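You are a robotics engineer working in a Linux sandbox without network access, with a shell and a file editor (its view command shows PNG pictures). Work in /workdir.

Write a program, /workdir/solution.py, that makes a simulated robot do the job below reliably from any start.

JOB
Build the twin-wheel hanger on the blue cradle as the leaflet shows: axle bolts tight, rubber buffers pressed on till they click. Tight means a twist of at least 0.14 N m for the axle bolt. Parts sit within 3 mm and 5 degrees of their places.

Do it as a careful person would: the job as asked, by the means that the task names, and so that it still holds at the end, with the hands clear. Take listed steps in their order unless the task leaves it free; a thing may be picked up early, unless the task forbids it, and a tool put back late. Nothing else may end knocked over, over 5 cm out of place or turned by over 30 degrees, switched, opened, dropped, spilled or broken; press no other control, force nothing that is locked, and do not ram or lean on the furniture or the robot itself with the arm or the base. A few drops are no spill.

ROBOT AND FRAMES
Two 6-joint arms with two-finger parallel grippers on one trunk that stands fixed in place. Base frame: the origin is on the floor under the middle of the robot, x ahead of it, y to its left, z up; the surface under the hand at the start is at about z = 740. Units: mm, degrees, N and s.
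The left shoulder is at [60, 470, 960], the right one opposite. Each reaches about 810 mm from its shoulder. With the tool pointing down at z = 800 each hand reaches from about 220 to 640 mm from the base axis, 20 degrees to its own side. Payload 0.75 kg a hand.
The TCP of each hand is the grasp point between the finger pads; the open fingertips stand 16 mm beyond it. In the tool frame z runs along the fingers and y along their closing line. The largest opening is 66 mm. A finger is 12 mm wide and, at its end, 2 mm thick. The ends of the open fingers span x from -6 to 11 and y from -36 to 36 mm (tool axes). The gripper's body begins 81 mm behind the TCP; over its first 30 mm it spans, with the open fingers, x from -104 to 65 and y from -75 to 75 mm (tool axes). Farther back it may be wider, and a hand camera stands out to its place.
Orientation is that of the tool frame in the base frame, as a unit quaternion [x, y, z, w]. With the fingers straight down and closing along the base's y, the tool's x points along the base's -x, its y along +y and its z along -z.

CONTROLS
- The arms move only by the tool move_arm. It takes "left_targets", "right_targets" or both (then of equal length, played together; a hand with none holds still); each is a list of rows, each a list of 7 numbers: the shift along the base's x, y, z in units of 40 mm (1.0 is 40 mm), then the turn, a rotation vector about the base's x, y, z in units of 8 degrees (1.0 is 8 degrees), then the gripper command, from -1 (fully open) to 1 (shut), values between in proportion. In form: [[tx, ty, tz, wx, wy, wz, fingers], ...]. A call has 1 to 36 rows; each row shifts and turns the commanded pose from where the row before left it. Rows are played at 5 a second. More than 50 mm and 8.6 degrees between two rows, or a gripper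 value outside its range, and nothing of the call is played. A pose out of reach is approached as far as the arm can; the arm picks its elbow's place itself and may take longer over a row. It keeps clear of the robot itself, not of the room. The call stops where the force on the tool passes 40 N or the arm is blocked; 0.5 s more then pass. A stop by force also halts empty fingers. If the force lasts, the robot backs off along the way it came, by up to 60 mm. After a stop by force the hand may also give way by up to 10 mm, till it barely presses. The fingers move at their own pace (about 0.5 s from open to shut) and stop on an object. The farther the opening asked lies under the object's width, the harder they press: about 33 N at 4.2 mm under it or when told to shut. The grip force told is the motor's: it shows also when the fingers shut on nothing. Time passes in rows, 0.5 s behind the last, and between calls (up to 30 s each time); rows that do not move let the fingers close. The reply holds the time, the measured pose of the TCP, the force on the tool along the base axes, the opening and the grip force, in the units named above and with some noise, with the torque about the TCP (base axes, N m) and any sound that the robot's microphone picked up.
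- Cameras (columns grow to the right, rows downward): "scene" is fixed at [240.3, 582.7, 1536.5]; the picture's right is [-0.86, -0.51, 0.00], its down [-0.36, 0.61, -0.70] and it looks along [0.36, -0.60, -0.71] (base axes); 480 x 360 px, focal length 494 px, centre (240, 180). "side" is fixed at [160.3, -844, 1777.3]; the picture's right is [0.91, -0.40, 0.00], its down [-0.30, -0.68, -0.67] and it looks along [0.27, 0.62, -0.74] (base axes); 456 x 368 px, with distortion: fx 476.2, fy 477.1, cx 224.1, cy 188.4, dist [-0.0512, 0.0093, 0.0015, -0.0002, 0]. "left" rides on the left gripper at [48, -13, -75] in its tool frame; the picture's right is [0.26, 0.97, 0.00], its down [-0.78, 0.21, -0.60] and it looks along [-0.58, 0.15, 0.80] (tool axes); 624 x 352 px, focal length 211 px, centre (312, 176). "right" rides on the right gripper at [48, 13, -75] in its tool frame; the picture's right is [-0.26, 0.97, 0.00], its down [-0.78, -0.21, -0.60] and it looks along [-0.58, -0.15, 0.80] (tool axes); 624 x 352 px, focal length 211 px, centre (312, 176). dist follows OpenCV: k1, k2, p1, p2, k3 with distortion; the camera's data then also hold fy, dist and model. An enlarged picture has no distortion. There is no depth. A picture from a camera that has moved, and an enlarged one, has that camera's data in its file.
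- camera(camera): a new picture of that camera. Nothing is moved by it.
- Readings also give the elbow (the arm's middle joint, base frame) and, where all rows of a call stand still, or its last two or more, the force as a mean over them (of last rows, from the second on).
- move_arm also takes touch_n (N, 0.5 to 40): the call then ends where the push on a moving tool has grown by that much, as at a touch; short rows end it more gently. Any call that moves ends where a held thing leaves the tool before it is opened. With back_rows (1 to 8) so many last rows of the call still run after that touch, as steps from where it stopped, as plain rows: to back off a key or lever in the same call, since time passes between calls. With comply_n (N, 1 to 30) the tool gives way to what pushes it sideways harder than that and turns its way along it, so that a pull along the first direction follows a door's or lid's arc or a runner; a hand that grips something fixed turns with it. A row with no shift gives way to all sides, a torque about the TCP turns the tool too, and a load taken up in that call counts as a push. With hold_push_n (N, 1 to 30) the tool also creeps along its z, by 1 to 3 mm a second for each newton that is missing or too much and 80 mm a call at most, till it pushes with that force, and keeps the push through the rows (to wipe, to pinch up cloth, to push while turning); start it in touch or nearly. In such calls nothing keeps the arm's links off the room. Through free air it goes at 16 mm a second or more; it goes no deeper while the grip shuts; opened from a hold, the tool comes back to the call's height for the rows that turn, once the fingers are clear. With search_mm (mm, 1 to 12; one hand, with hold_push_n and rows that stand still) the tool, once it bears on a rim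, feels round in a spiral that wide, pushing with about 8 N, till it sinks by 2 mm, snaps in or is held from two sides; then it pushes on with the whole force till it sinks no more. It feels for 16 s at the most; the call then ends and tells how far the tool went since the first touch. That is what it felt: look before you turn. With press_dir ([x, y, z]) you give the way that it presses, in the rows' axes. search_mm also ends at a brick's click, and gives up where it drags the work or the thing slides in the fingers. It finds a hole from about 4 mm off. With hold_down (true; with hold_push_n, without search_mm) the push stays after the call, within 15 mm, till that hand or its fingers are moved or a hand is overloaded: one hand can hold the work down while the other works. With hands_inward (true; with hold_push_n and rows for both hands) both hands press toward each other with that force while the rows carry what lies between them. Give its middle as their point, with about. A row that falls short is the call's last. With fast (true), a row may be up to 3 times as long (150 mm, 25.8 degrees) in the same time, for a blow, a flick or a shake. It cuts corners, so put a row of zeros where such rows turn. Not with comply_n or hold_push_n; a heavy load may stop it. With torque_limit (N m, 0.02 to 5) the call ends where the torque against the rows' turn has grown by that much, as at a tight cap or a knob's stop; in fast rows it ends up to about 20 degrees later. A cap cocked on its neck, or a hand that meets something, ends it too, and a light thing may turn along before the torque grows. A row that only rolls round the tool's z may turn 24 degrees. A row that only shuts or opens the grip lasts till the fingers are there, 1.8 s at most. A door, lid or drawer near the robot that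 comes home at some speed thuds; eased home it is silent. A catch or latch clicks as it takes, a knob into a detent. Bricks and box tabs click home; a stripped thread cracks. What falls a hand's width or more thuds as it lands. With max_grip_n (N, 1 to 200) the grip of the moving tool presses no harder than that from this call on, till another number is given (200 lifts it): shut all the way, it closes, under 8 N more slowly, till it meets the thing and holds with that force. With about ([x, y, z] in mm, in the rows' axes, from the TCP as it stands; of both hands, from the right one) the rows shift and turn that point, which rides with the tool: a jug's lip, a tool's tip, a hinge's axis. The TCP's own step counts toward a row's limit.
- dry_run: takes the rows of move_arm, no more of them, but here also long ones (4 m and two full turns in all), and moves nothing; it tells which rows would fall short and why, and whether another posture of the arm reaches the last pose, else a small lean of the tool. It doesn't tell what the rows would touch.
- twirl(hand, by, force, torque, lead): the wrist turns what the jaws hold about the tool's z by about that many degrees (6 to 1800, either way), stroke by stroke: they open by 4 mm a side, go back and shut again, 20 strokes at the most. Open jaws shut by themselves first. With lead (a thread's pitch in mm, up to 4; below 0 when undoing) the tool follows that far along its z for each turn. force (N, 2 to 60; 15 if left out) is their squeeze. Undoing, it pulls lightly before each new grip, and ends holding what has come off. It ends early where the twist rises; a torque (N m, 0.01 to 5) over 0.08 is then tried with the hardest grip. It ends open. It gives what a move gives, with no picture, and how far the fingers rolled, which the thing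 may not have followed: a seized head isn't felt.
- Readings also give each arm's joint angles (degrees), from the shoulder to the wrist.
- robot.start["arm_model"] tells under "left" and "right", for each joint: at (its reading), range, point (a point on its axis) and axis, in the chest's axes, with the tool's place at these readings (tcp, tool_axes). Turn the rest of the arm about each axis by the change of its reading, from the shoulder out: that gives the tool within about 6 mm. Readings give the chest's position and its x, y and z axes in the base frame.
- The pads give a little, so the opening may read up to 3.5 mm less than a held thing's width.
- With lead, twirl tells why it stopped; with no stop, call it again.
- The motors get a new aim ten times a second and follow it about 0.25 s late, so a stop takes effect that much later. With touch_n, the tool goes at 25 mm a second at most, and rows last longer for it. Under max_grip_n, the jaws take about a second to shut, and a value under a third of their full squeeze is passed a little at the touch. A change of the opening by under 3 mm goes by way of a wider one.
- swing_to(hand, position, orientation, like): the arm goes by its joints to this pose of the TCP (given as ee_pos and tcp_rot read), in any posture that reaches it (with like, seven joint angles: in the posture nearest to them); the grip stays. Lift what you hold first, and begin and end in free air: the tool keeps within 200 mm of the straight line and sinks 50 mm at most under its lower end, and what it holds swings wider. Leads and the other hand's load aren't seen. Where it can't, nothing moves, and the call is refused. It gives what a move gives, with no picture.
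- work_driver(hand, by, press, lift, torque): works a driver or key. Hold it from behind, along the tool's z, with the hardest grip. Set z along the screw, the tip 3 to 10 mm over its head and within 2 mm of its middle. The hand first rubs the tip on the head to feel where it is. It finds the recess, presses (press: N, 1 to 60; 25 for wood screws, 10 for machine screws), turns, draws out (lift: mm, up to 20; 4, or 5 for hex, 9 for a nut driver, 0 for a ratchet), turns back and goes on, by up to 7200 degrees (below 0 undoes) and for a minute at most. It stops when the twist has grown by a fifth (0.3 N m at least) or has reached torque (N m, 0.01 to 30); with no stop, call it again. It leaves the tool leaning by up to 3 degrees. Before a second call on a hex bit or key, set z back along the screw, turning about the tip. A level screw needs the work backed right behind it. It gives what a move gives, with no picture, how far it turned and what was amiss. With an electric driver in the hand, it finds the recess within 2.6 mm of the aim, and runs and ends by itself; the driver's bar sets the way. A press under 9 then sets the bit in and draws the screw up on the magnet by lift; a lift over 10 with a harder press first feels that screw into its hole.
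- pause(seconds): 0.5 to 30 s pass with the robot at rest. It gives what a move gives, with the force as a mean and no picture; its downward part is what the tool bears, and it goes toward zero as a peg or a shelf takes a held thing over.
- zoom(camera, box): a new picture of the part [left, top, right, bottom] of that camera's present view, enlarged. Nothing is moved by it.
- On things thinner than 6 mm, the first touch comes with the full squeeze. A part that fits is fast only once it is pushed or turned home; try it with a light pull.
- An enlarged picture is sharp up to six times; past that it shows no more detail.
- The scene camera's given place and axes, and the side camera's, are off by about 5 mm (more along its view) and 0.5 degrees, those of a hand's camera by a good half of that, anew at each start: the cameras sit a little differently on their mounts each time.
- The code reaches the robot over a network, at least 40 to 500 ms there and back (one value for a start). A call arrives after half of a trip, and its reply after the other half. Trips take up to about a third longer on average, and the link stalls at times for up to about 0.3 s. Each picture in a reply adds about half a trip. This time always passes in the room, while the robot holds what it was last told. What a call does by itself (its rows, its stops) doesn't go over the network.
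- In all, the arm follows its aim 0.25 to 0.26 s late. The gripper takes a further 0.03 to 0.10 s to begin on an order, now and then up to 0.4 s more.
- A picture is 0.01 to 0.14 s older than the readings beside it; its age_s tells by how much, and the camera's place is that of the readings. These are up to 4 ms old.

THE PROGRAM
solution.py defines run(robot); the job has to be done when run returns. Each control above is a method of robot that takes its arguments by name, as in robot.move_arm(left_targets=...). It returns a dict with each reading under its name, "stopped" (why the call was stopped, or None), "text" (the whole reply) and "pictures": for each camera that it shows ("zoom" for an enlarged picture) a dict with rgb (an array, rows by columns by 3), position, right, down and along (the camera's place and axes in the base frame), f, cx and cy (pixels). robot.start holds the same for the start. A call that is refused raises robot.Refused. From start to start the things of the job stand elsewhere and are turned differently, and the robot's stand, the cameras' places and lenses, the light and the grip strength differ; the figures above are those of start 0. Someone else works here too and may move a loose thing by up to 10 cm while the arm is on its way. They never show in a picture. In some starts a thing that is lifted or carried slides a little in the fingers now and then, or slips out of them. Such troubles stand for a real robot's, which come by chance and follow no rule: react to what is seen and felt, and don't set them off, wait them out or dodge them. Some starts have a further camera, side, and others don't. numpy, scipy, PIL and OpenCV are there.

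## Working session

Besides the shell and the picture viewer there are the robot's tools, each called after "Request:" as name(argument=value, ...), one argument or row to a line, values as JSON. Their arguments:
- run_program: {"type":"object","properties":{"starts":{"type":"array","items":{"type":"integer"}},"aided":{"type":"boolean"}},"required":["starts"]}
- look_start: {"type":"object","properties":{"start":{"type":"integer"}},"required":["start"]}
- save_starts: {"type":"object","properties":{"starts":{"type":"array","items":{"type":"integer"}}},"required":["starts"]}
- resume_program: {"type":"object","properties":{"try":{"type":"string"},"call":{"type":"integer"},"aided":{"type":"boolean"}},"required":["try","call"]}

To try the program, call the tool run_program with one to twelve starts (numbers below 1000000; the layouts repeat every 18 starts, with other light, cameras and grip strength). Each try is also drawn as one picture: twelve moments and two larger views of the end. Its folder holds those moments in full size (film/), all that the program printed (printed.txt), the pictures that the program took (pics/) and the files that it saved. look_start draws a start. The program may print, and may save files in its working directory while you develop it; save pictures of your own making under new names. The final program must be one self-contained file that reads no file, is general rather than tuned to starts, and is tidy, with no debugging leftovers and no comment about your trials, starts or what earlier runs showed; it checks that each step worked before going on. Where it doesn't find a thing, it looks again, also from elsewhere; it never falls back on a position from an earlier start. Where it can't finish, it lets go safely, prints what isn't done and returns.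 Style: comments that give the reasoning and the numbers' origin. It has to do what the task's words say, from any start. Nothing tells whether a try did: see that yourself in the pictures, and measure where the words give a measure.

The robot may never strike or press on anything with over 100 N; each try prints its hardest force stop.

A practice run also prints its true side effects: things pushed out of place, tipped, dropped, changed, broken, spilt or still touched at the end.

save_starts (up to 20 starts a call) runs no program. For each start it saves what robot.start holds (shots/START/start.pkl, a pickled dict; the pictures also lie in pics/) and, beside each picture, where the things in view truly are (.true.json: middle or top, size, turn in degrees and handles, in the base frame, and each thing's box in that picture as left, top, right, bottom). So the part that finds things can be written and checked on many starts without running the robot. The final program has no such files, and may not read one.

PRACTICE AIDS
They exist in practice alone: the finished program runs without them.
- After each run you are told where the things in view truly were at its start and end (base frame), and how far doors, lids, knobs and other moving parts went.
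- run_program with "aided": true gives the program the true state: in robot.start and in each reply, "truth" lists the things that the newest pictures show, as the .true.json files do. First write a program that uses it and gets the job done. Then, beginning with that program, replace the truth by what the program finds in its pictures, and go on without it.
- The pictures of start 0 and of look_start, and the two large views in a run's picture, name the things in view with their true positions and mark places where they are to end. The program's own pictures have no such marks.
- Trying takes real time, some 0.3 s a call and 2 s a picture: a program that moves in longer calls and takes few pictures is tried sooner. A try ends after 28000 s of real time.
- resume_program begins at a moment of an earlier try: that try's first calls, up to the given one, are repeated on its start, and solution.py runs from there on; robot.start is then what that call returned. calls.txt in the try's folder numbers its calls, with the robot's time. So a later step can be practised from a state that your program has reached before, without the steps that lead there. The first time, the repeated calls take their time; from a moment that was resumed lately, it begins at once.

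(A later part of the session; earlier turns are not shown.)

Request:
run_program(
  starts=[205,212,198,200,202,204,207,208,210,213,214,215],
  aided=true,
)

```text
start 205: the program ran to its end; ended at 7 s after 5 calls; force stops 0; side effects: none; picture: runs/030_start205/film.png
truly, at the start (base frame, mm): hanger frame middle [345.0, 349.0, 766.0], turned -68.0 degrees; nylon wheel middle [273.0, -89.0, 749.0], turned 47.0 degrees; brass bush middle [520.0, -84.0, 773.0], turned -89.0 degrees; axle washer middle [470.0, -84.0, 770.0], turned -89.0 degrees; nylon wheel middle [321.0, -217.0, 749.0], turned -78.0 degrees; brass bush middle [521.0, -136.0, 773.0], turned -89.0 degrees; axle washer middle [471.0, -136.0, 770.0], turned -89.0 degrees; axle bolt middle [298.0, 16.0, 747.0], turned -118.0 degrees; rubber buffer middle [420.0, -85.0, 769.0], turned -89.0 degrees; axle bolt middle [595.0, -246.0, 747.0], turned -11.0 degrees; rubber buffer middle [421.0, -137.0, 769.0], turned -89.0 degrees; axle board middle [496.0, -110.0, 756.0], turned -89.0 degrees; nylon guide middle [385.0, -295.0, 753.0], turned -84.0 degrees; coil spring middle [295.0, -330.0, 751.0], turned -95.0 degrees; nylon guide middle [375.0, -355.0, 753.0], turned -98.0 degrees; latch plate middle [495.0, -335.0, 749.0], turned -87.0 degrees
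truly, at the end (base frame, mm): hanger frame middle [345.0, 349.0, 766.0], turned -68.0 degrees; nylon wheel middle [273.0, -89.0, 749.0], turned 47.0 degrees; brass bush middle [520.0, -84.0, 773.0], turned -89.0 degrees; axle washer middle [470.0, -84.0, 770.0], turned -89.0 degrees; nylon wheel middle [321.0, -217.0, 749.0], turned -78.0 degrees; brass bush middle [521.0, -136.0, 773.0], turned -89.0 degrees; axle washer middle [471.0, -136.0, 770.0], turned -89.0 degrees; axle bolt middle [298.0, 16.0, 747.0], turned -118.0 degrees; rubber buffer middle [420.0, -85.0, 769.0], turned -89.0 degrees; axle bolt middle [595.0, -246.0, 747.0], turned -11.0 degrees; rubber buffer middle [421.0, -137.0, 769.0], turned -89.0 degrees; latch bar middle [295.0, -530.0, 746.0], turned -88.0 degrees; frame rest middle [389.0, 372.0, 746.0], turned -159.0 degrees; nylon guide middle [375.0, -355.0, 753.0], turned -98.0 degrees; coil spring middle [295.0, -330.0, 751.0], turned -95.0 degrees; leaflet middle [655.0, 232.0, 873.0], turned -84.0 degrees
5 inv:68 < cast:245 < open_map:957 < votes:972 < matches:985 < scan:1384 < begin:1339 < dev:2362 < run:2331 TypeError: 'NoneType' object is not subscriptable
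5 calls 5 sim 6 real 5

start 212: the program ran to its end; ended at 9 s after 6 calls; force stops 0; side effects: none; picture: runs/030_start212/film.png
truly, at the start (base frame, mm): hanger frame middle [448.0, 411.0, 766.0], turned 141.0 degrees; nylon wheel middle [330.0, 93.0, 749.0], turned -90.0 degrees; brass bush middle [548.0, -40.0, 773.0], turned -89.0 degrees; axle washer middle [498.0, -40.0, 770.0], turned -89.0 degrees; nylon wheel middle [431.0, -172.0, 749.0], turned 98.0 degrees; brass bush middle [549.0, -92.0, 773.0], turned -89.0 degrees; axle washer middle [499.0, -92.0, 770.0], turned -89.0 degrees; axle bolt middle [649.0, -159.0, 747.0], turned 91.0 degrees; rubber buffer middle [448.0, -41.0, 769.0], turned -89.0 degrees; axle bolt middle [294.0, -150.0, 747.0], turned 127.0 degrees; rubber buffer middle [449.0, -93.0, 769.0], turned -89.0 degrees; coil spring middle [345.0, -280.0, 751.0], turned -95.0 degrees; nylon guide middle [435.0, -245.0, 753.0], turned -84.0 degrees; nylon guide middle [425.0, -305.0, 753.0], turned -98.0 degrees; axle board middle [523.0, -66.0, 756.0], turned -89.0 degrees; frame rest middle [412.0, 392.0, 746.0], turned 179.0 degrees
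truly, at the end (base frame, mm): hanger frame middle [448.0, 411.0, 766.0], turned 141.0 degrees; nylon wheel middle [330.0, 93.0, 749.0], turned -90.0 degrees; brass bush middle [548.0, -40.0, 773.0], turned -89.0 degrees; axle washer middle [498.0, -40.0, 770.0], turned -89.0 degrees; nylon wheel middle [431.0, -172.0, 749.0], turned 98.0 degrees; brass bush middle [549.0, -92.0, 773.0], turned -89.0 degrees; axle washer middle [499.0, -92.0, 770.0], turned -89.0 degrees; axle bolt middle [649.0, -159.0, 747.0], turned 91.0 degrees; rubber buffer middle [448.0, -41.0, 769.0], turned -89.0 degrees; axle bolt middle [294.0, -150.0, 747.0], turned 127.0 degrees; rubber buffer middle [449.0, -93.0, 769.0], turned -89.0 degrees; latch bar middle [345.0, -480.0, 746.0], turned -88.0 degrees; frame rest middle [412.0, 392.0, 746.0], turned 179.0 degrees; coil spring middle [345.0, -280.0, 751.0], turned -95.0 degrees; nylon guide middle [425.0, -305.0, 753.0], turned -98.0 degrees; knob board middle [370.0, -665.0, 749.0], turned -90.0 degrees
6 inv:68 < cast:245 < open_map:957 < votes:972 < matches:985 < scan:1384 < begin:1339 < dev:2362 < run:2331 TypeError: 'NoneType' object is not subscriptable
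6 calls 6 sim 6 real 8

start 198: the program ran to its end; ended at 8 s after 6 calls; force stops 0; side effects: none; picture: runs/030_start198/film.png
truly, at the start (base frame, mm): hanger frame middle [592.0, 225.0, 767.0], turned -76.0 degrees; nylon wheel middle [421.0, 29.0, 749.0], turned 155.0 degrees; brass bush middle [598.0, -167.0, 773.0], turned -84.0 degrees; axle washer middle [548.0, -172.0, 770.0], turned -84.0 degrees; nylon wheel middle [410.0, -346.0, 749.0], turned 171.0 degrees; brass bush middle [603.0, -219.0, 773.0], turned -84.0 degrees; axle washer middle [553.0, -224.0, 770.0], turned -84.0 degrees; axle bolt middle [581.0, -300.0, 747.0], turned -135.0 degrees; rubber buffer middle [498.0, -177.0, 769.0], turned -84.0 degrees; axle bolt middle [407.0, -231.0, 747.0], turned -14.0 degrees; rubber buffer middle [503.0, -229.0, 769.0], turned -84.0 degrees; nylon guide middle [485.0, -395.0, 753.0], turned -84.0 degrees; coil spring middle [395.0, -430.0, 751.0], turned -95.0 degrees; nylon guide middle [475.0, -455.0, 753.0], turned -98.0 degrees; latch plate middle [595.0, -435.0, 749.0], turned -87.0 degrees; axle board middle [575.0, -195.0, 756.0], turned -84.0 degrees
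truly, at the end (base frame, mm): hanger frame middle [592.0, 225.0, 767.0], turned -76.0 degrees; nylon wheel middle [421.0, 29.0, 749.0], turned 155.0 degrees; brass bush middle [598.0, -167.0, 773.0], turned -84.0 degrees; axle washer middle [548.0, -172.0, 770.0], turned -84.0 degrees; nylon wheel middle [410.0, -346.0, 749.0], turned 171.0 degrees; brass bush middle [603.0, -219.0, 773.0], turned -84.0 degrees; axle washer middle [553.0, -224.0, 770.0], turned -84.0 degrees; axle bolt middle [581.0, -300.0, 747.0], turned -135.0 degrees; rubber buffer middle [498.0, -177.0, 769.0], turned -84.0 degrees; axle bolt middle [407.0, -231.0, 747.0], turned -14.0 degrees; rubber buffer middle [503.0, -229.0, 769.0], turned -84.0 degrees; coil spring middle [395.0, -430.0, 751.0], turned -95.0 degrees; nylon guide middle [475.0, -455.0, 753.0], turned -98.0 degrees; frame rest middle [580.0, 235.0, 746.0], turned -173.0 degrees; nylon guide middle [485.0, -395.0, 753.0], turned -84.0 degrees; wax pot middle [510.0, 435.0, 763.0], turned -90.0 degrees
6 inv:68 < cast:245 < open_map:957 < votes:972 < matches:985 < scan:1384 < begin:1339 < dev:2362 < run:2331 TypeError: 'NoneType' object is not subscriptable
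6 calls 6 sim 6 real 9

start 200: the program ran to its end; ended at 7 s after 5 calls; force stops 0; side effects: none; picture: runs/030_start200/film.png
truly, at the start (base frame, mm): hanger frame middle [407.0, 341.0, 765.0], turned 47.0 degrees; nylon wheel middle [342.0, 60.0, 749.0], turned -60.0 degrees; brass bush middle [511.0, -54.0, 773.0], turned -86.0 degrees; axle washer middle [462.0, -58.0, 770.0], turned -86.0 degrees; nylon wheel middle [344.0, -194.0, 749.0], turned -64.0 degrees; brass bush middle [515.0, -106.0, 773.0], turned -86.0 degrees; axle washer middle [466.0, -110.0, 770.0], turned -86.0 degrees; axle bolt middle [625.0, -208.0, 747.0], turned 1.0 degrees; rubber buffer middle [412.0, -62.0, 769.0], turned -86.0 degrees; axle bolt middle [468.0, -179.0, 747.0], turned 9.0 degrees; rubber buffer middle [416.0, -113.0, 769.0], turned -86.0 degrees; frame rest middle [447.0, 368.0, 746.0], turned -159.0 degrees; coil spring middle [345.0, -330.0, 751.0], turned -95.0 degrees; nylon guide middle [435.0, -295.0, 753.0], turned -84.0 degrees; axle board middle [489.0, -82.0, 756.0], turned -86.0 degrees; nylon guide middle [425.0, -355.0, 753.0], turned -98.0 degrees
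truly, at the end (base frame, mm): hanger frame middle [407.0, 341.0, 765.0], turned 47.0 degrees; nylon wheel middle [342.0, 60.0, 749.0], turned -60.0 degrees; brass bush middle [511.0, -54.0, 773.0], turned -86.0 degrees; axle washer middle [462.0, -58.0, 770.0], turned -86.0 degrees; nylon wheel middle [344.0, -194.0, 749.0], turned -64.0 degrees; brass bush middle [515.0, -106.0, 773.0], turned -86.0 degrees; axle washer middle [466.0, -110.0, 770.0], turned -86.0 degrees; axle bolt middle [625.0, -208.0, 747.0], turned 1.0 degrees; rubber buffer middle [412.0, -62.0, 769.0], turned -86.0 degrees; axle bolt middle [468.0, -179.0, 747.0], turned 9.0 degrees; rubber buffer middle [416.0, -113.0, 769.0], turned -86.0 degrees; latch bar middle [345.0, -530.0, 746.0], turned -88.0 degrees; frame rest middle [447.0, 368.0, 746.0], turned -159.0 degrees; coil spring middle [345.0, -330.0, 751.0], turned -95.0 degrees; nylon guide middle [425.0, -355.0, 753.0], turned -98.0 degrees; nylon guide middle [435.0, -295.0, 753.0], turned -84.0 degrees
5 inv:68 < cast:245 < open_map:957 < votes:972 < matches:985 < scan:1384 < begin:1339 < dev:2362 < run:2331 TypeError: 'NoneType' object is not subscriptable
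5 calls 5 sim 6 real 6

start 202: the program ran to its end; ended at 18 s after 12 calls; force stops 0; side effects: none; picture: runs/030_start202/film.png
truly, at the start (base frame, mm): hanger frame middle [458.0, 229.0, 766.0], turned -72.0 degrees; nylon wheel middle [321.0, -218.0, 749.0], turned 83.0 degrees; brass bush middle [503.0, -189.0, 773.0], turned -88.0 degrees; axle washer middle [453.0, -190.0, 770.0], turned -88.0 degrees; nylon wheel middle [296.0, -54.0, 749.0], turned 95.0 degrees; brass bush middle [505.0, -241.0, 773.0], turned -88.0 degrees; axle washer middle [455.0, -242.0, 770.0], turned -88.0 degrees; axle bolt middle [288.0, -139.0, 747.0], turned -76.0 degrees; rubber buffer middle [403.0, -192.0, 769.0], turned -88.0 degrees; axle bolt middle [413.0, -340.0, 747.0], turned -74.0 degrees; rubber buffer middle [405.0, -244.0, 769.0], turned -88.0 degrees; frame rest middle [477.0, 251.0, 746.0], turned 168.0 degrees; axle board middle [479.0, -216.0, 756.0], turned -88.0 degrees; nylon guide middle [385.0, -395.0, 753.0], turned -84.0 degrees; coil spring middle [295.0, -430.0, 751.0], turned -95.0 degrees; leaflet middle [726.0, -5.0, 873.0], turned -98.0 degrees
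truly, at the end (base frame, mm): hanger frame middle [458.0, 229.0, 766.0], turned -72.0 degrees; nylon wheel middle [321.0, -218.0, 749.0], turned 83.0 degrees; brass bush middle [503.0, -189.0, 773.0], turned -88.0 degrees; axle washer middle [453.0, -190.0, 770.0], turned -88.0 degrees; nylon wheel middle [296.0, -54.0, 749.0], turned 95.0 degrees; brass bush middle [505.0, -241.0, 773.0], turned -88.0 degrees; axle washer middle [455.0, -242.0, 770.0], turned -88.0 degrees; axle bolt middle [288.0, -139.0, 747.0], turned -76.0 degrees; rubber buffer middle [403.0, -192.0, 769.0], turned -88.0 degrees; axle bolt middle [413.0, -340.0, 747.0], turned -74.0 degrees; rubber buffer middle [405.0, -244.0, 769.0], turned -88.0 degrees; nylon guide middle [375.0, -455.0, 753.0], turned -98.0 degrees; coil spring middle [295.0, -430.0, 751.0], turned -95.0 degrees; nylon guide middle [385.0, -395.0, 753.0], turned -84.0 degrees; frame rest middle [477.0, 251.0, 746.0], turned 168.0 degrees; latch bar middle [295.0, -630.0, 746.0], turned -88.0 degrees
12 inv:68 < cast:245 < open_map:957 < votes:972 < matches:985 < scan:1384 < begin:1339 < dev:2362 < run:2331 TypeError: 'NoneType' object is not subscriptable
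12 calls 12 sim 16 real 14

start 204: the program ran to its end; ended at 17 s after 12 calls; force stops 0; side effects: none; picture: runs/030_start204/film.png
truly, at the start (base frame, mm): hanger frame middle [525.0, 257.0, 766.0], turned 94.0 degrees; nylon wheel middle [381.0, -158.0, 749.0], turned 8.0 degrees; brass bush middle [566.0, -193.0, 773.0], turned -91.0 degrees; axle washer middle [516.0, -192.0, 770.0], turned -91.0 degrees; nylon wheel middle [373.0, -260.0, 749.0], turned 69.0 degrees; brass bush middle [565.0, -245.0, 773.0], turned -91.0 degrees; axle washer middle [515.0, -244.0, 770.0], turned -91.0 degrees; axle bolt middle [676.0, -91.0, 747.0], turned -32.0 degrees; rubber buffer middle [466.0, -192.0, 769.0], turned -91.0 degrees; axle bolt middle [660.0, -342.0, 747.0], turned -106.0 degrees; rubber buffer middle [465.0, -244.0, 769.0], turned -91.0 degrees; coil spring middle [395.0, -430.0, 751.0], turned -95.0 degrees; nylon guide middle [485.0, -395.0, 753.0], turned -84.0 degrees; frame rest middle [496.0, 258.0, 746.0], turned -158.0 degrees; nylon guide middle [475.0, -455.0, 753.0], turned -98.0 degrees; axle board middle [541.0, -218.0, 756.0], turned -91.0 degrees
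truly, at the end (base frame, mm): hanger frame middle [525.0, 257.0, 766.0], turned 94.0 degrees; nylon wheel middle [381.0, -158.0, 749.0], turned 8.0 degrees; brass bush middle [566.0, -193.0, 773.0], turned -91.0 degrees; axle washer middle [516.0, -192.0, 770.0], turned -91.0 degrees; nylon wheel middle [373.0, -260.0, 749.0], turned 69.0 degrees; brass bush middle [565.0, -245.0, 773.0], turned -91.0 degrees; axle washer middle [515.0, -244.0, 770.0], turned -91.0 degrees; axle bolt middle [676.0, -91.0, 747.0], turned -32.0 degrees; rubber buffer middle [466.0, -192.0, 769.0], turned -91.0 degrees; axle bolt middle [660.0, -342.0, 747.0], turned -106.0 degrees; rubber buffer middle [465.0, -244.0, 769.0], turned -91.0 degrees; coil spring middle [395.0, -430.0, 751.0], turned -95.0 degrees; nylon guide middle [475.0, -455.0, 753.0], turned -98.0 degrees; frame rest middle [496.0, 258.0, 746.0], turned -158.0 degrees; nylon guide middle [485.0, -395.0, 753.0], turned -84.0 degrees; latch bar middle [395.0, -630.0, 746.0], turned -88.0 degrees
12 inv:68 < cast:245 < open_map:957 < votes:972 < matches:985 < scan:1384 < begin:1339 < dev:2362 < run:2331 TypeError: 'NoneType' object is not subscriptable
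12 calls 12 sim 15 real 15

start 207: the program ran to its end; ended at 8 s after 6 calls; force stops 0; side effects: none; picture: runs/030_start207/film.png
truly, at the start (base frame, mm): hanger frame middle [445.0, 238.0, 761.0], turned 67.0 degrees; nylon wheel middle [310.0, 9.0, 749.0], turned 135.0 degrees; brass bush middle [482.0, -203.0, 773.0], turned -73.0 degrees; axle washer middle [434.0, -218.0, 770.0], turned -73.0 degrees; nylon wheel middle [284.0, -297.0, 749.0], turned -13.0 degrees; brass bush middle [497.0, -253.0, 773.0], turned -73.0 degrees; axle washer middle [449.0, -268.0, 770.0], turned -73.0 degrees; axle bolt middle [341.0, -110.0, 747.0], turned -171.0 degrees; rubber buffer middle [386.0, -233.0, 769.0], turned -73.0 degrees; axle bolt middle [584.0, -36.0, 747.0], turned -165.0 degrees; rubber buffer middle [402.0, -282.0, 769.0], turned -73.0 degrees; nylon guide middle [385.0, -395.0, 753.0], turned -84.0 degrees; latch plate middle [495.0, -435.0, 749.0], turned -87.0 degrees; nylon guide middle [375.0, -455.0, 753.0], turned -98.0 degrees; axle board middle [466.0, -235.0, 756.0], turned -73.0 degrees; coil spring middle [295.0, -430.0, 751.0], turned -95.0 degrees
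truly, at the end (base frame, mm): hanger frame middle [445.0, 238.0, 761.0], turned 67.0 degrees; nylon wheel middle [310.0, 9.0, 749.0], turned 135.0 degrees; brass bush middle [482.0, -203.0, 773.0], turned -73.0 degrees; axle washer middle [434.0, -218.0, 770.0], turned -73.0 degrees; nylon wheel middle [284.0, -297.0, 749.0], turned -13.0 degrees; brass bush middle [497.0, -253.0, 773.0], turned -73.0 degrees; axle washer middle [449.0, -268.0, 770.0], turned -73.0 degrees; axle bolt middle [341.0, -110.0, 747.0], turned -171.0 degrees; rubber buffer middle [386.0, -233.0, 769.0], turned -73.0 degrees; axle bolt middle [584.0, -36.0, 747.0], turned -165.0 degrees; rubber buffer middle [402.0, -282.0, 769.0], turned -73.0 degrees; nylon guide middle [375.0, -455.0, 753.0], turned -98.0 degrees; coil spring middle [295.0, -430.0, 751.0], turned -95.0 degrees; frame rest middle [364.0, 244.0, 746.0], turned 161.0 degrees; nylon guide middle [385.0, -395.0, 753.0], turned -84.0 degrees; wax pot middle [410.0, 435.0, 763.0], turned -90.0 degrees
6 inv:68 < cast:245 < open_map:957 < votes:972 < matches:985 < scan:1384 < begin:1339 < dev:2362 < run:2331 TypeError: 'NoneType' object is not subscriptable
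6 calls 6 sim 6 real 9

start 208: the program ran to its end; ended at 7 s after 5 calls; force stops 0; side effects: none; picture: runs/030_start208/film.png
truly, at the start (base frame, mm): hanger frame middle [410.0, 296.0, 766.0], turned -172.0 degrees; nylon wheel middle [395.0, 73.0, 749.0], turned -31.0 degrees; brass bush middle [590.0, -149.0, 773.0], turned -90.0 degrees; axle washer middle [540.0, -149.0, 770.0], turned -90.0 degrees; nylon wheel middle [417.0, -296.0, 749.0], turned 114.0 degrees; brass bush middle [590.0, -201.0, 773.0], turned -90.0 degrees; axle washer middle [540.0, -201.0, 770.0], turned -90.0 degrees; axle bolt middle [723.0, -187.0, 747.0], turned -15.0 degrees; rubber buffer middle [490.0, -149.0, 769.0], turned -90.0 degrees; axle bolt middle [597.0, -82.0, 747.0], turned -83.0 degrees; rubber buffer middle [490.0, -201.0, 769.0], turned -90.0 degrees; coil spring middle [395.0, -380.0, 751.0], turned -95.0 degrees; nylon guide middle [485.0, -345.0, 753.0], turned -84.0 degrees; nylon guide middle [475.0, -405.0, 753.0], turned -98.0 degrees; axle board middle [565.0, -175.0, 756.0], turned -90.0 degrees; frame rest middle [409.0, 304.0, 746.0], turned -172.0 degrees
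truly, at the end (base frame, mm): hanger frame middle [410.0, 296.0, 766.0], turned -172.0 degrees; nylon wheel middle [395.0, 73.0, 749.0], turned -31.0 degrees; brass bush middle [590.0, -149.0, 773.0], turned -90.0 degrees; axle washer middle [540.0, -149.0, 770.0], turned -90.0 degrees; nylon wheel middle [417.0, -296.0, 749.0], turned 114.0 degrees; brass bush middle [590.0, -201.0, 773.0], turned -90.0 degrees; axle washer middle [540.0, -201.0, 770.0], turned -90.0 degrees; axle bolt middle [723.0, -187.0, 747.0], turned -15.0 degrees; rubber buffer middle [490.0, -149.0, 769.0], turned -90.0 degrees; axle bolt middle [597.0, -82.0, 747.0], turned -83.0 degrees; rubber buffer middle [490.0, -201.0, 769.0], turned -90.0 degrees; frame rest middle [409.0, 304.0, 746.0], turned -172.0 degrees; coil spring middle [395.0, -380.0, 751.0], turned -95.0 degrees; latch bar middle [395.0, -580.0, 746.0], turned -88.0 degrees; nylon guide middle [475.0, -405.0, 753.0], turned -98.0 degrees; nylon guide middle [485.0, -345.0, 753.0], turned -84.0 degrees
5 inv:68 < cast:245 < open_map:957 < votes:972 < matches:985 < scan:1384 < begin:1339 < dev:2362 < run:2331 TypeError: 'NoneType' object is not subscriptable
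5 calls 5 sim 6 real 6

start 210: the program ran to its end; ended at 8 s after 6 calls; force stops 0; side effects: none; picture: runs/030_start210/film.png
truly, at the start (base frame, mm): hanger frame middle [473.0, 327.0, 766.0], turned -62.0 degrees; nylon wheel middle [358.0, 111.0, 749.0], turned 163.0 degrees; brass bush middle [540.0, -99.0, 773.0], turned -90.0 degrees; axle washer middle [490.0, -99.0, 770.0], turned -90.0 degrees; nylon wheel middle [344.0, -77.0, 749.0], turned 7.0 degrees; brass bush middle [540.0, -151.0, 773.0], turned -90.0 degrees; axle washer middle [490.0, -151.0, 770.0], turned -90.0 degrees; axle bolt middle [566.0, -208.0, 747.0], turned 25.0 degrees; rubber buffer middle [440.0, -99.0, 769.0], turned -90.0 degrees; axle bolt middle [593.0, -11.0, 747.0], turned 168.0 degrees; rubber buffer middle [440.0, -151.0, 769.0], turned -90.0 degrees; coil spring middle [345.0, -330.0, 751.0], turned -95.0 degrees; nylon guide middle [435.0, -295.0, 753.0], turned -84.0 degrees; axle board middle [515.0, -125.0, 756.0], turned -90.0 degrees; nylon guide middle [425.0, -355.0, 753.0], turned -98.0 degrees
truly, at the end (base frame, mm): hanger frame middle [473.0, 327.0, 766.0], turned -62.0 degrees; nylon wheel middle [358.0, 111.0, 749.0], turned 163.0 degrees; brass bush middle [540.0, -99.0, 773.0], turned -90.0 degrees; axle washer middle [490.0, -99.0, 770.0], turned -90.0 degrees; nylon wheel middle [344.0, -77.0, 749.0], turned 7.0 degrees; brass bush middle [540.0, -151.0, 773.0], turned -90.0 degrees; axle washer middle [490.0, -151.0, 770.0], turned -90.0 degrees; axle bolt middle [566.0, -208.0, 747.0], turned 25.0 degrees; rubber buffer middle [440.0, -99.0, 769.0], turned -90.0 degrees; axle bolt middle [593.0, -11.0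, 747.0], turned 168.0 degrees; rubber buffer middle [440.0, -151.0, 769.0], turned -90.0 degrees; latch bar middle [345.0, -530.0, 746.0], turned -88.0 degrees; frame rest middle [506.0, 365.0, 746.0], turned 175.0 degrees; coil spring middle [345.0, -330.0, 751.0], turned -95.0 degrees; nylon guide middle [425.0, -355.0, 753.0], turned -98.0 degrees; nylon guide middle [435.0, -295.0, 753.0], turned -84.0 degrees
6 inv:68 < cast:245 < open_map:957 < votes:972 < matches:985 < scan:1384 < begin:1339 < dev:2362 < run:2331 TypeError: 'NoneType' object is not subscriptable
6 calls 6 sim 6 real 8

start 213: the program ran to its end; ended at 9 s after 6 calls; force stops 0; side effects: none; picture: runs/030_start213/film.png
truly, at the start (base frame, mm): hanger frame middle [407.0, 387.0, 766.0], turned 166.0 degrees; nylon wheel middle [360.0, 197.0, 749.0], turned -56.0 degrees; brass bush middle [559.0, -100.0, 773.0], turned -90.0 degrees; axle washer middle [509.0, -100.0, 770.0], turned -90.0 degrees; nylon wheel middle [377.0, -208.0, 749.0], turned 105.0 degrees; brass bush middle [560.0, -152.0, 773.0], turned -90.0 degrees; axle washer middle [510.0, -152.0, 770.0], turned -90.0 degrees; axle bolt middle [418.0, -34.0, 747.0], turned -78.0 degrees; rubber buffer middle [459.0, -100.0, 769.0], turned -90.0 degrees; axle bolt middle [347.0, 13.0, 747.0], turned 173.0 degrees; rubber buffer middle [460.0, -152.0, 769.0], turned -90.0 degrees; nylon guide middle [435.0, -295.0, 753.0], turned -84.0 degrees; nylon guide middle [425.0, -355.0, 753.0], turned -98.0 degrees; coil spring middle [345.0, -330.0, 751.0], turned -95.0 degrees; axle board middle [535.0, -126.0, 756.0], turned -90.0 degrees; latch plate middle [545.0, -335.0, 749.0], turned -87.0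 degrees
truly, at the end (base frame, mm): hanger frame middle [407.0, 387.0, 766.0], turned 166.0 degrees; nylon wheel middle [360.0, 197.0, 749.0], turned -56.0 degrees; brass bush middle [559.0, -100.0, 773.0], turned -90.0 degrees; axle washer middle [509.0, -100.0, 770.0], turned -90.0 degrees; nylon wheel middle [377.0, -208.0, 749.0], turned 105.0 degrees; brass bush middle [560.0, -152.0, 773.0], turned -90.0 degrees; axle washer middle [510.0, -152.0, 770.0], turned -90.0 degrees; axle bolt middle [418.0, -34.0, 747.0], turned -78.0 degrees; rubber buffer middle [459.0, -100.0, 769.0], turned -90.0 degrees; axle bolt middle [347.0, 13.0, 747.0], turned 173.0 degrees; rubber buffer middle [460.0, -152.0, 769.0], turned -90.0 degrees; latch bar middle [345.0, -530.0, 746.0], turned -88.0 degrees; frame rest middle [367.0, 376.0, 746.0], turned -173.0 degrees; coil spring middle [345.0, -330.0, 751.0], turned -95.0 degrees; nylon guide middle [425.0, -355.0, 753.0], turned -98.0 degrees; nylon guide middle [435.0, -295.0, 753.0], turned -84.0 degrees
6 inv:68 < cast:245 < open_map:957 < votes:972 < matches:985 < scan:1384 < begin:1339 < dev:2362 < run:2331 TypeError: 'NoneType' object is not subscriptable
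6 calls 6 sim 6 real 9

start 214: the program ran to its end; ended at 12 s after 9 calls; force stops 0; side effects: none; picture: runs/030_start214/film.png
truly, at the start (base frame, mm): hanger frame middle [427.0, 180.0, 764.0], turned -14.0 degrees; nylon wheel middle [609.0, -149.0, 749.0], turned 127.0 degrees; brass bush middle [532.0, -258.0, 773.0], turned -88.0 degrees; axle washer middle [482.0, -260.0, 770.0], turned -88.0 degrees; nylon wheel middle [354.0, -74.0, 749.0], turned -120.0 degrees; brass bush middle [534.0, -310.0, 773.0], turned -88.0 degrees; axle washer middle [484.0, -312.0, 770.0], turned -88.0 degrees; axle bolt middle [365.0, -407.0, 747.0], turned 70.0 degrees; rubber buffer middle [432.0, -262.0, 769.0], turned -88.0 degrees; axle bolt middle [488.0, -181.0, 747.0], turned -79.0 degrees; rubber buffer middle [434.0, -314.0, 769.0], turned -88.0 degrees; frame rest middle [396.0, 165.0, 746.0], turned -164.0 degrees; nylon guide middle [435.0, -445.0, 753.0], turned -84.0 degrees; coil spring middle [345.0, -480.0, 751.0], turned -95.0 degrees; nylon guide middle [425.0, -505.0, 753.0], turned -98.0 degrees; axle board middle [508.0, -285.0, 756.0], turned -88.0 degrees
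truly, at the end (base frame, mm): hanger frame middle [427.0, 180.0, 764.0], turned -14.0 degrees; nylon wheel middle [609.0, -149.0, 749.0], turned 127.0 degrees; brass bush middle [532.0, -258.0, 773.0], turned -88.0 degrees; axle washer middle [482.0, -260.0, 770.0], turned -88.0 degrees; nylon wheel middle [354.0, -74.0, 749.0], turned -120.0 degrees; brass bush middle [534.0, -310.0, 773.0], turned -88.0 degrees; axle washer middle [484.0, -312.0, 770.0], turned -88.0 degrees; axle bolt middle [365.0, -407.0, 747.0], turned 70.0 degrees; rubber buffer middle [432.0, -262.0, 769.0], turned -88.0 degrees; axle bolt middle [488.0, -181.0, 747.0], turned -79.0 degrees; rubber buffer middle [434.0, -314.0, 769.0], turned -88.0 degrees; coil spring middle [345.0, -480.0, 751.0], turned -95.0 degrees; nylon guide middle [425.0, -505.0, 753.0], turned -98.0 degrees; nylon guide middle [435.0, -445.0, 753.0], turned -84.0 degrees; wax pot middle [460.0, 385.0, 763.0], turned -90.0 degrees; track stop middle [561.0, 390.0, 758.0], turned 82.0 degrees
9 inv:68 < cast:245 < open_map:957 < votes:972 < matches:985 < scan:1384 < begin:1339 < dev:2362 < run:2331 TypeError: 'NoneType' object is not subscriptable
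9 calls 9 sim 12 real 9

start 215: the program ran to its end; ended at 7 s after 5 calls; force stops 0; side effects: none; picture: runs/030_start215/film.png
truly, at the start (base frame, mm): hanger frame middle [410.0, 271.0, 772.0], turned 164.0 degrees; nylon wheel middle [315.0, 0.0, 749.0], turned -30.0 degrees; brass bush middle [447.0, -141.0, 773.0], turned -100.0 degrees; axle washer middle [398.0, -132.0, 770.0], turned -100.0 degrees; nylon wheel middle [288.0, -296.0, 749.0], turned -40.0 degrees; brass bush middle [438.0, -192.0, 773.0], turned -100.0 degrees; axle washer middle [389.0, -183.0, 770.0], turned -100.0 degrees; axle bolt middle [658.0, -232.0, 747.0], turned -26.0 degrees; rubber buffer middle [349.0, -123.0, 769.0], turned -100.0 degrees; axle bolt middle [592.0, -230.0, 747.0], turned 69.0 degrees; rubber buffer middle [340.0, -174.0, 769.0], turned -100.0 degrees; nylon guide middle [385.0, -345.0, 753.0], turned -84.0 degrees; nylon guide middle [375.0, -405.0, 753.0], turned -98.0 degrees; coil spring middle [295.0, -380.0, 751.0], turned -95.0 degrees; latch plate middle [495.0, -385.0, 749.0], turned -87.0 degrees; axle board middle [418.0, -162.0, 756.0], turned -100.0 degrees
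truly, at the end (base frame, mm): hanger frame middle [410.0, 271.0, 772.0], turned 164.0 degrees; nylon wheel middle [315.0, 0.0, 749.0], turned -30.0 degrees; brass bush middle [447.0, -141.0, 773.0], turned -100.0 degrees; axle washer middle [398.0, -132.0, 770.0], turned -100.0 degrees; nylon wheel middle [288.0, -296.0, 749.0], turned -40.0 degrees; brass bush middle [438.0, -192.0, 773.0], turned -100.0 degrees; axle washer middle [389.0, -183.0, 770.0], turned -100.0 degrees; axle bolt middle [658.0, -232.0, 747.0], turned -26.0 degrees; rubber buffer middle [349.0, -123.0, 769.0], turned -100.0 degrees; axle bolt middle [592.0, -230.0, 747.0], turned 69.0 degrees; rubber buffer middle [340.0, -174.0, 769.0], turned -100.0 degrees; frame rest middle [406.0, 312.0, 746.0], turned 172.0 degrees; nylon guide middle [375.0, -405.0, 753.0], turned -98.0 degrees; coil spring middle [295.0, -380.0, 751.0], turned -95.0 degrees; latch bar middle [295.0, -580.0, 746.0], turned -88.0 degrees; nylon guide middle [385.0, -345.0, 753.0], turned -84.0 degrees
5 inv:68 < cast:245 < open_map:957 < votes:972 < matches:985 < scan:1384 < begin:1339 < dev:2362 < run:2331 TypeError: 'NoneType' object is not subscriptable
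5 calls 5 sim 6 real 7
```

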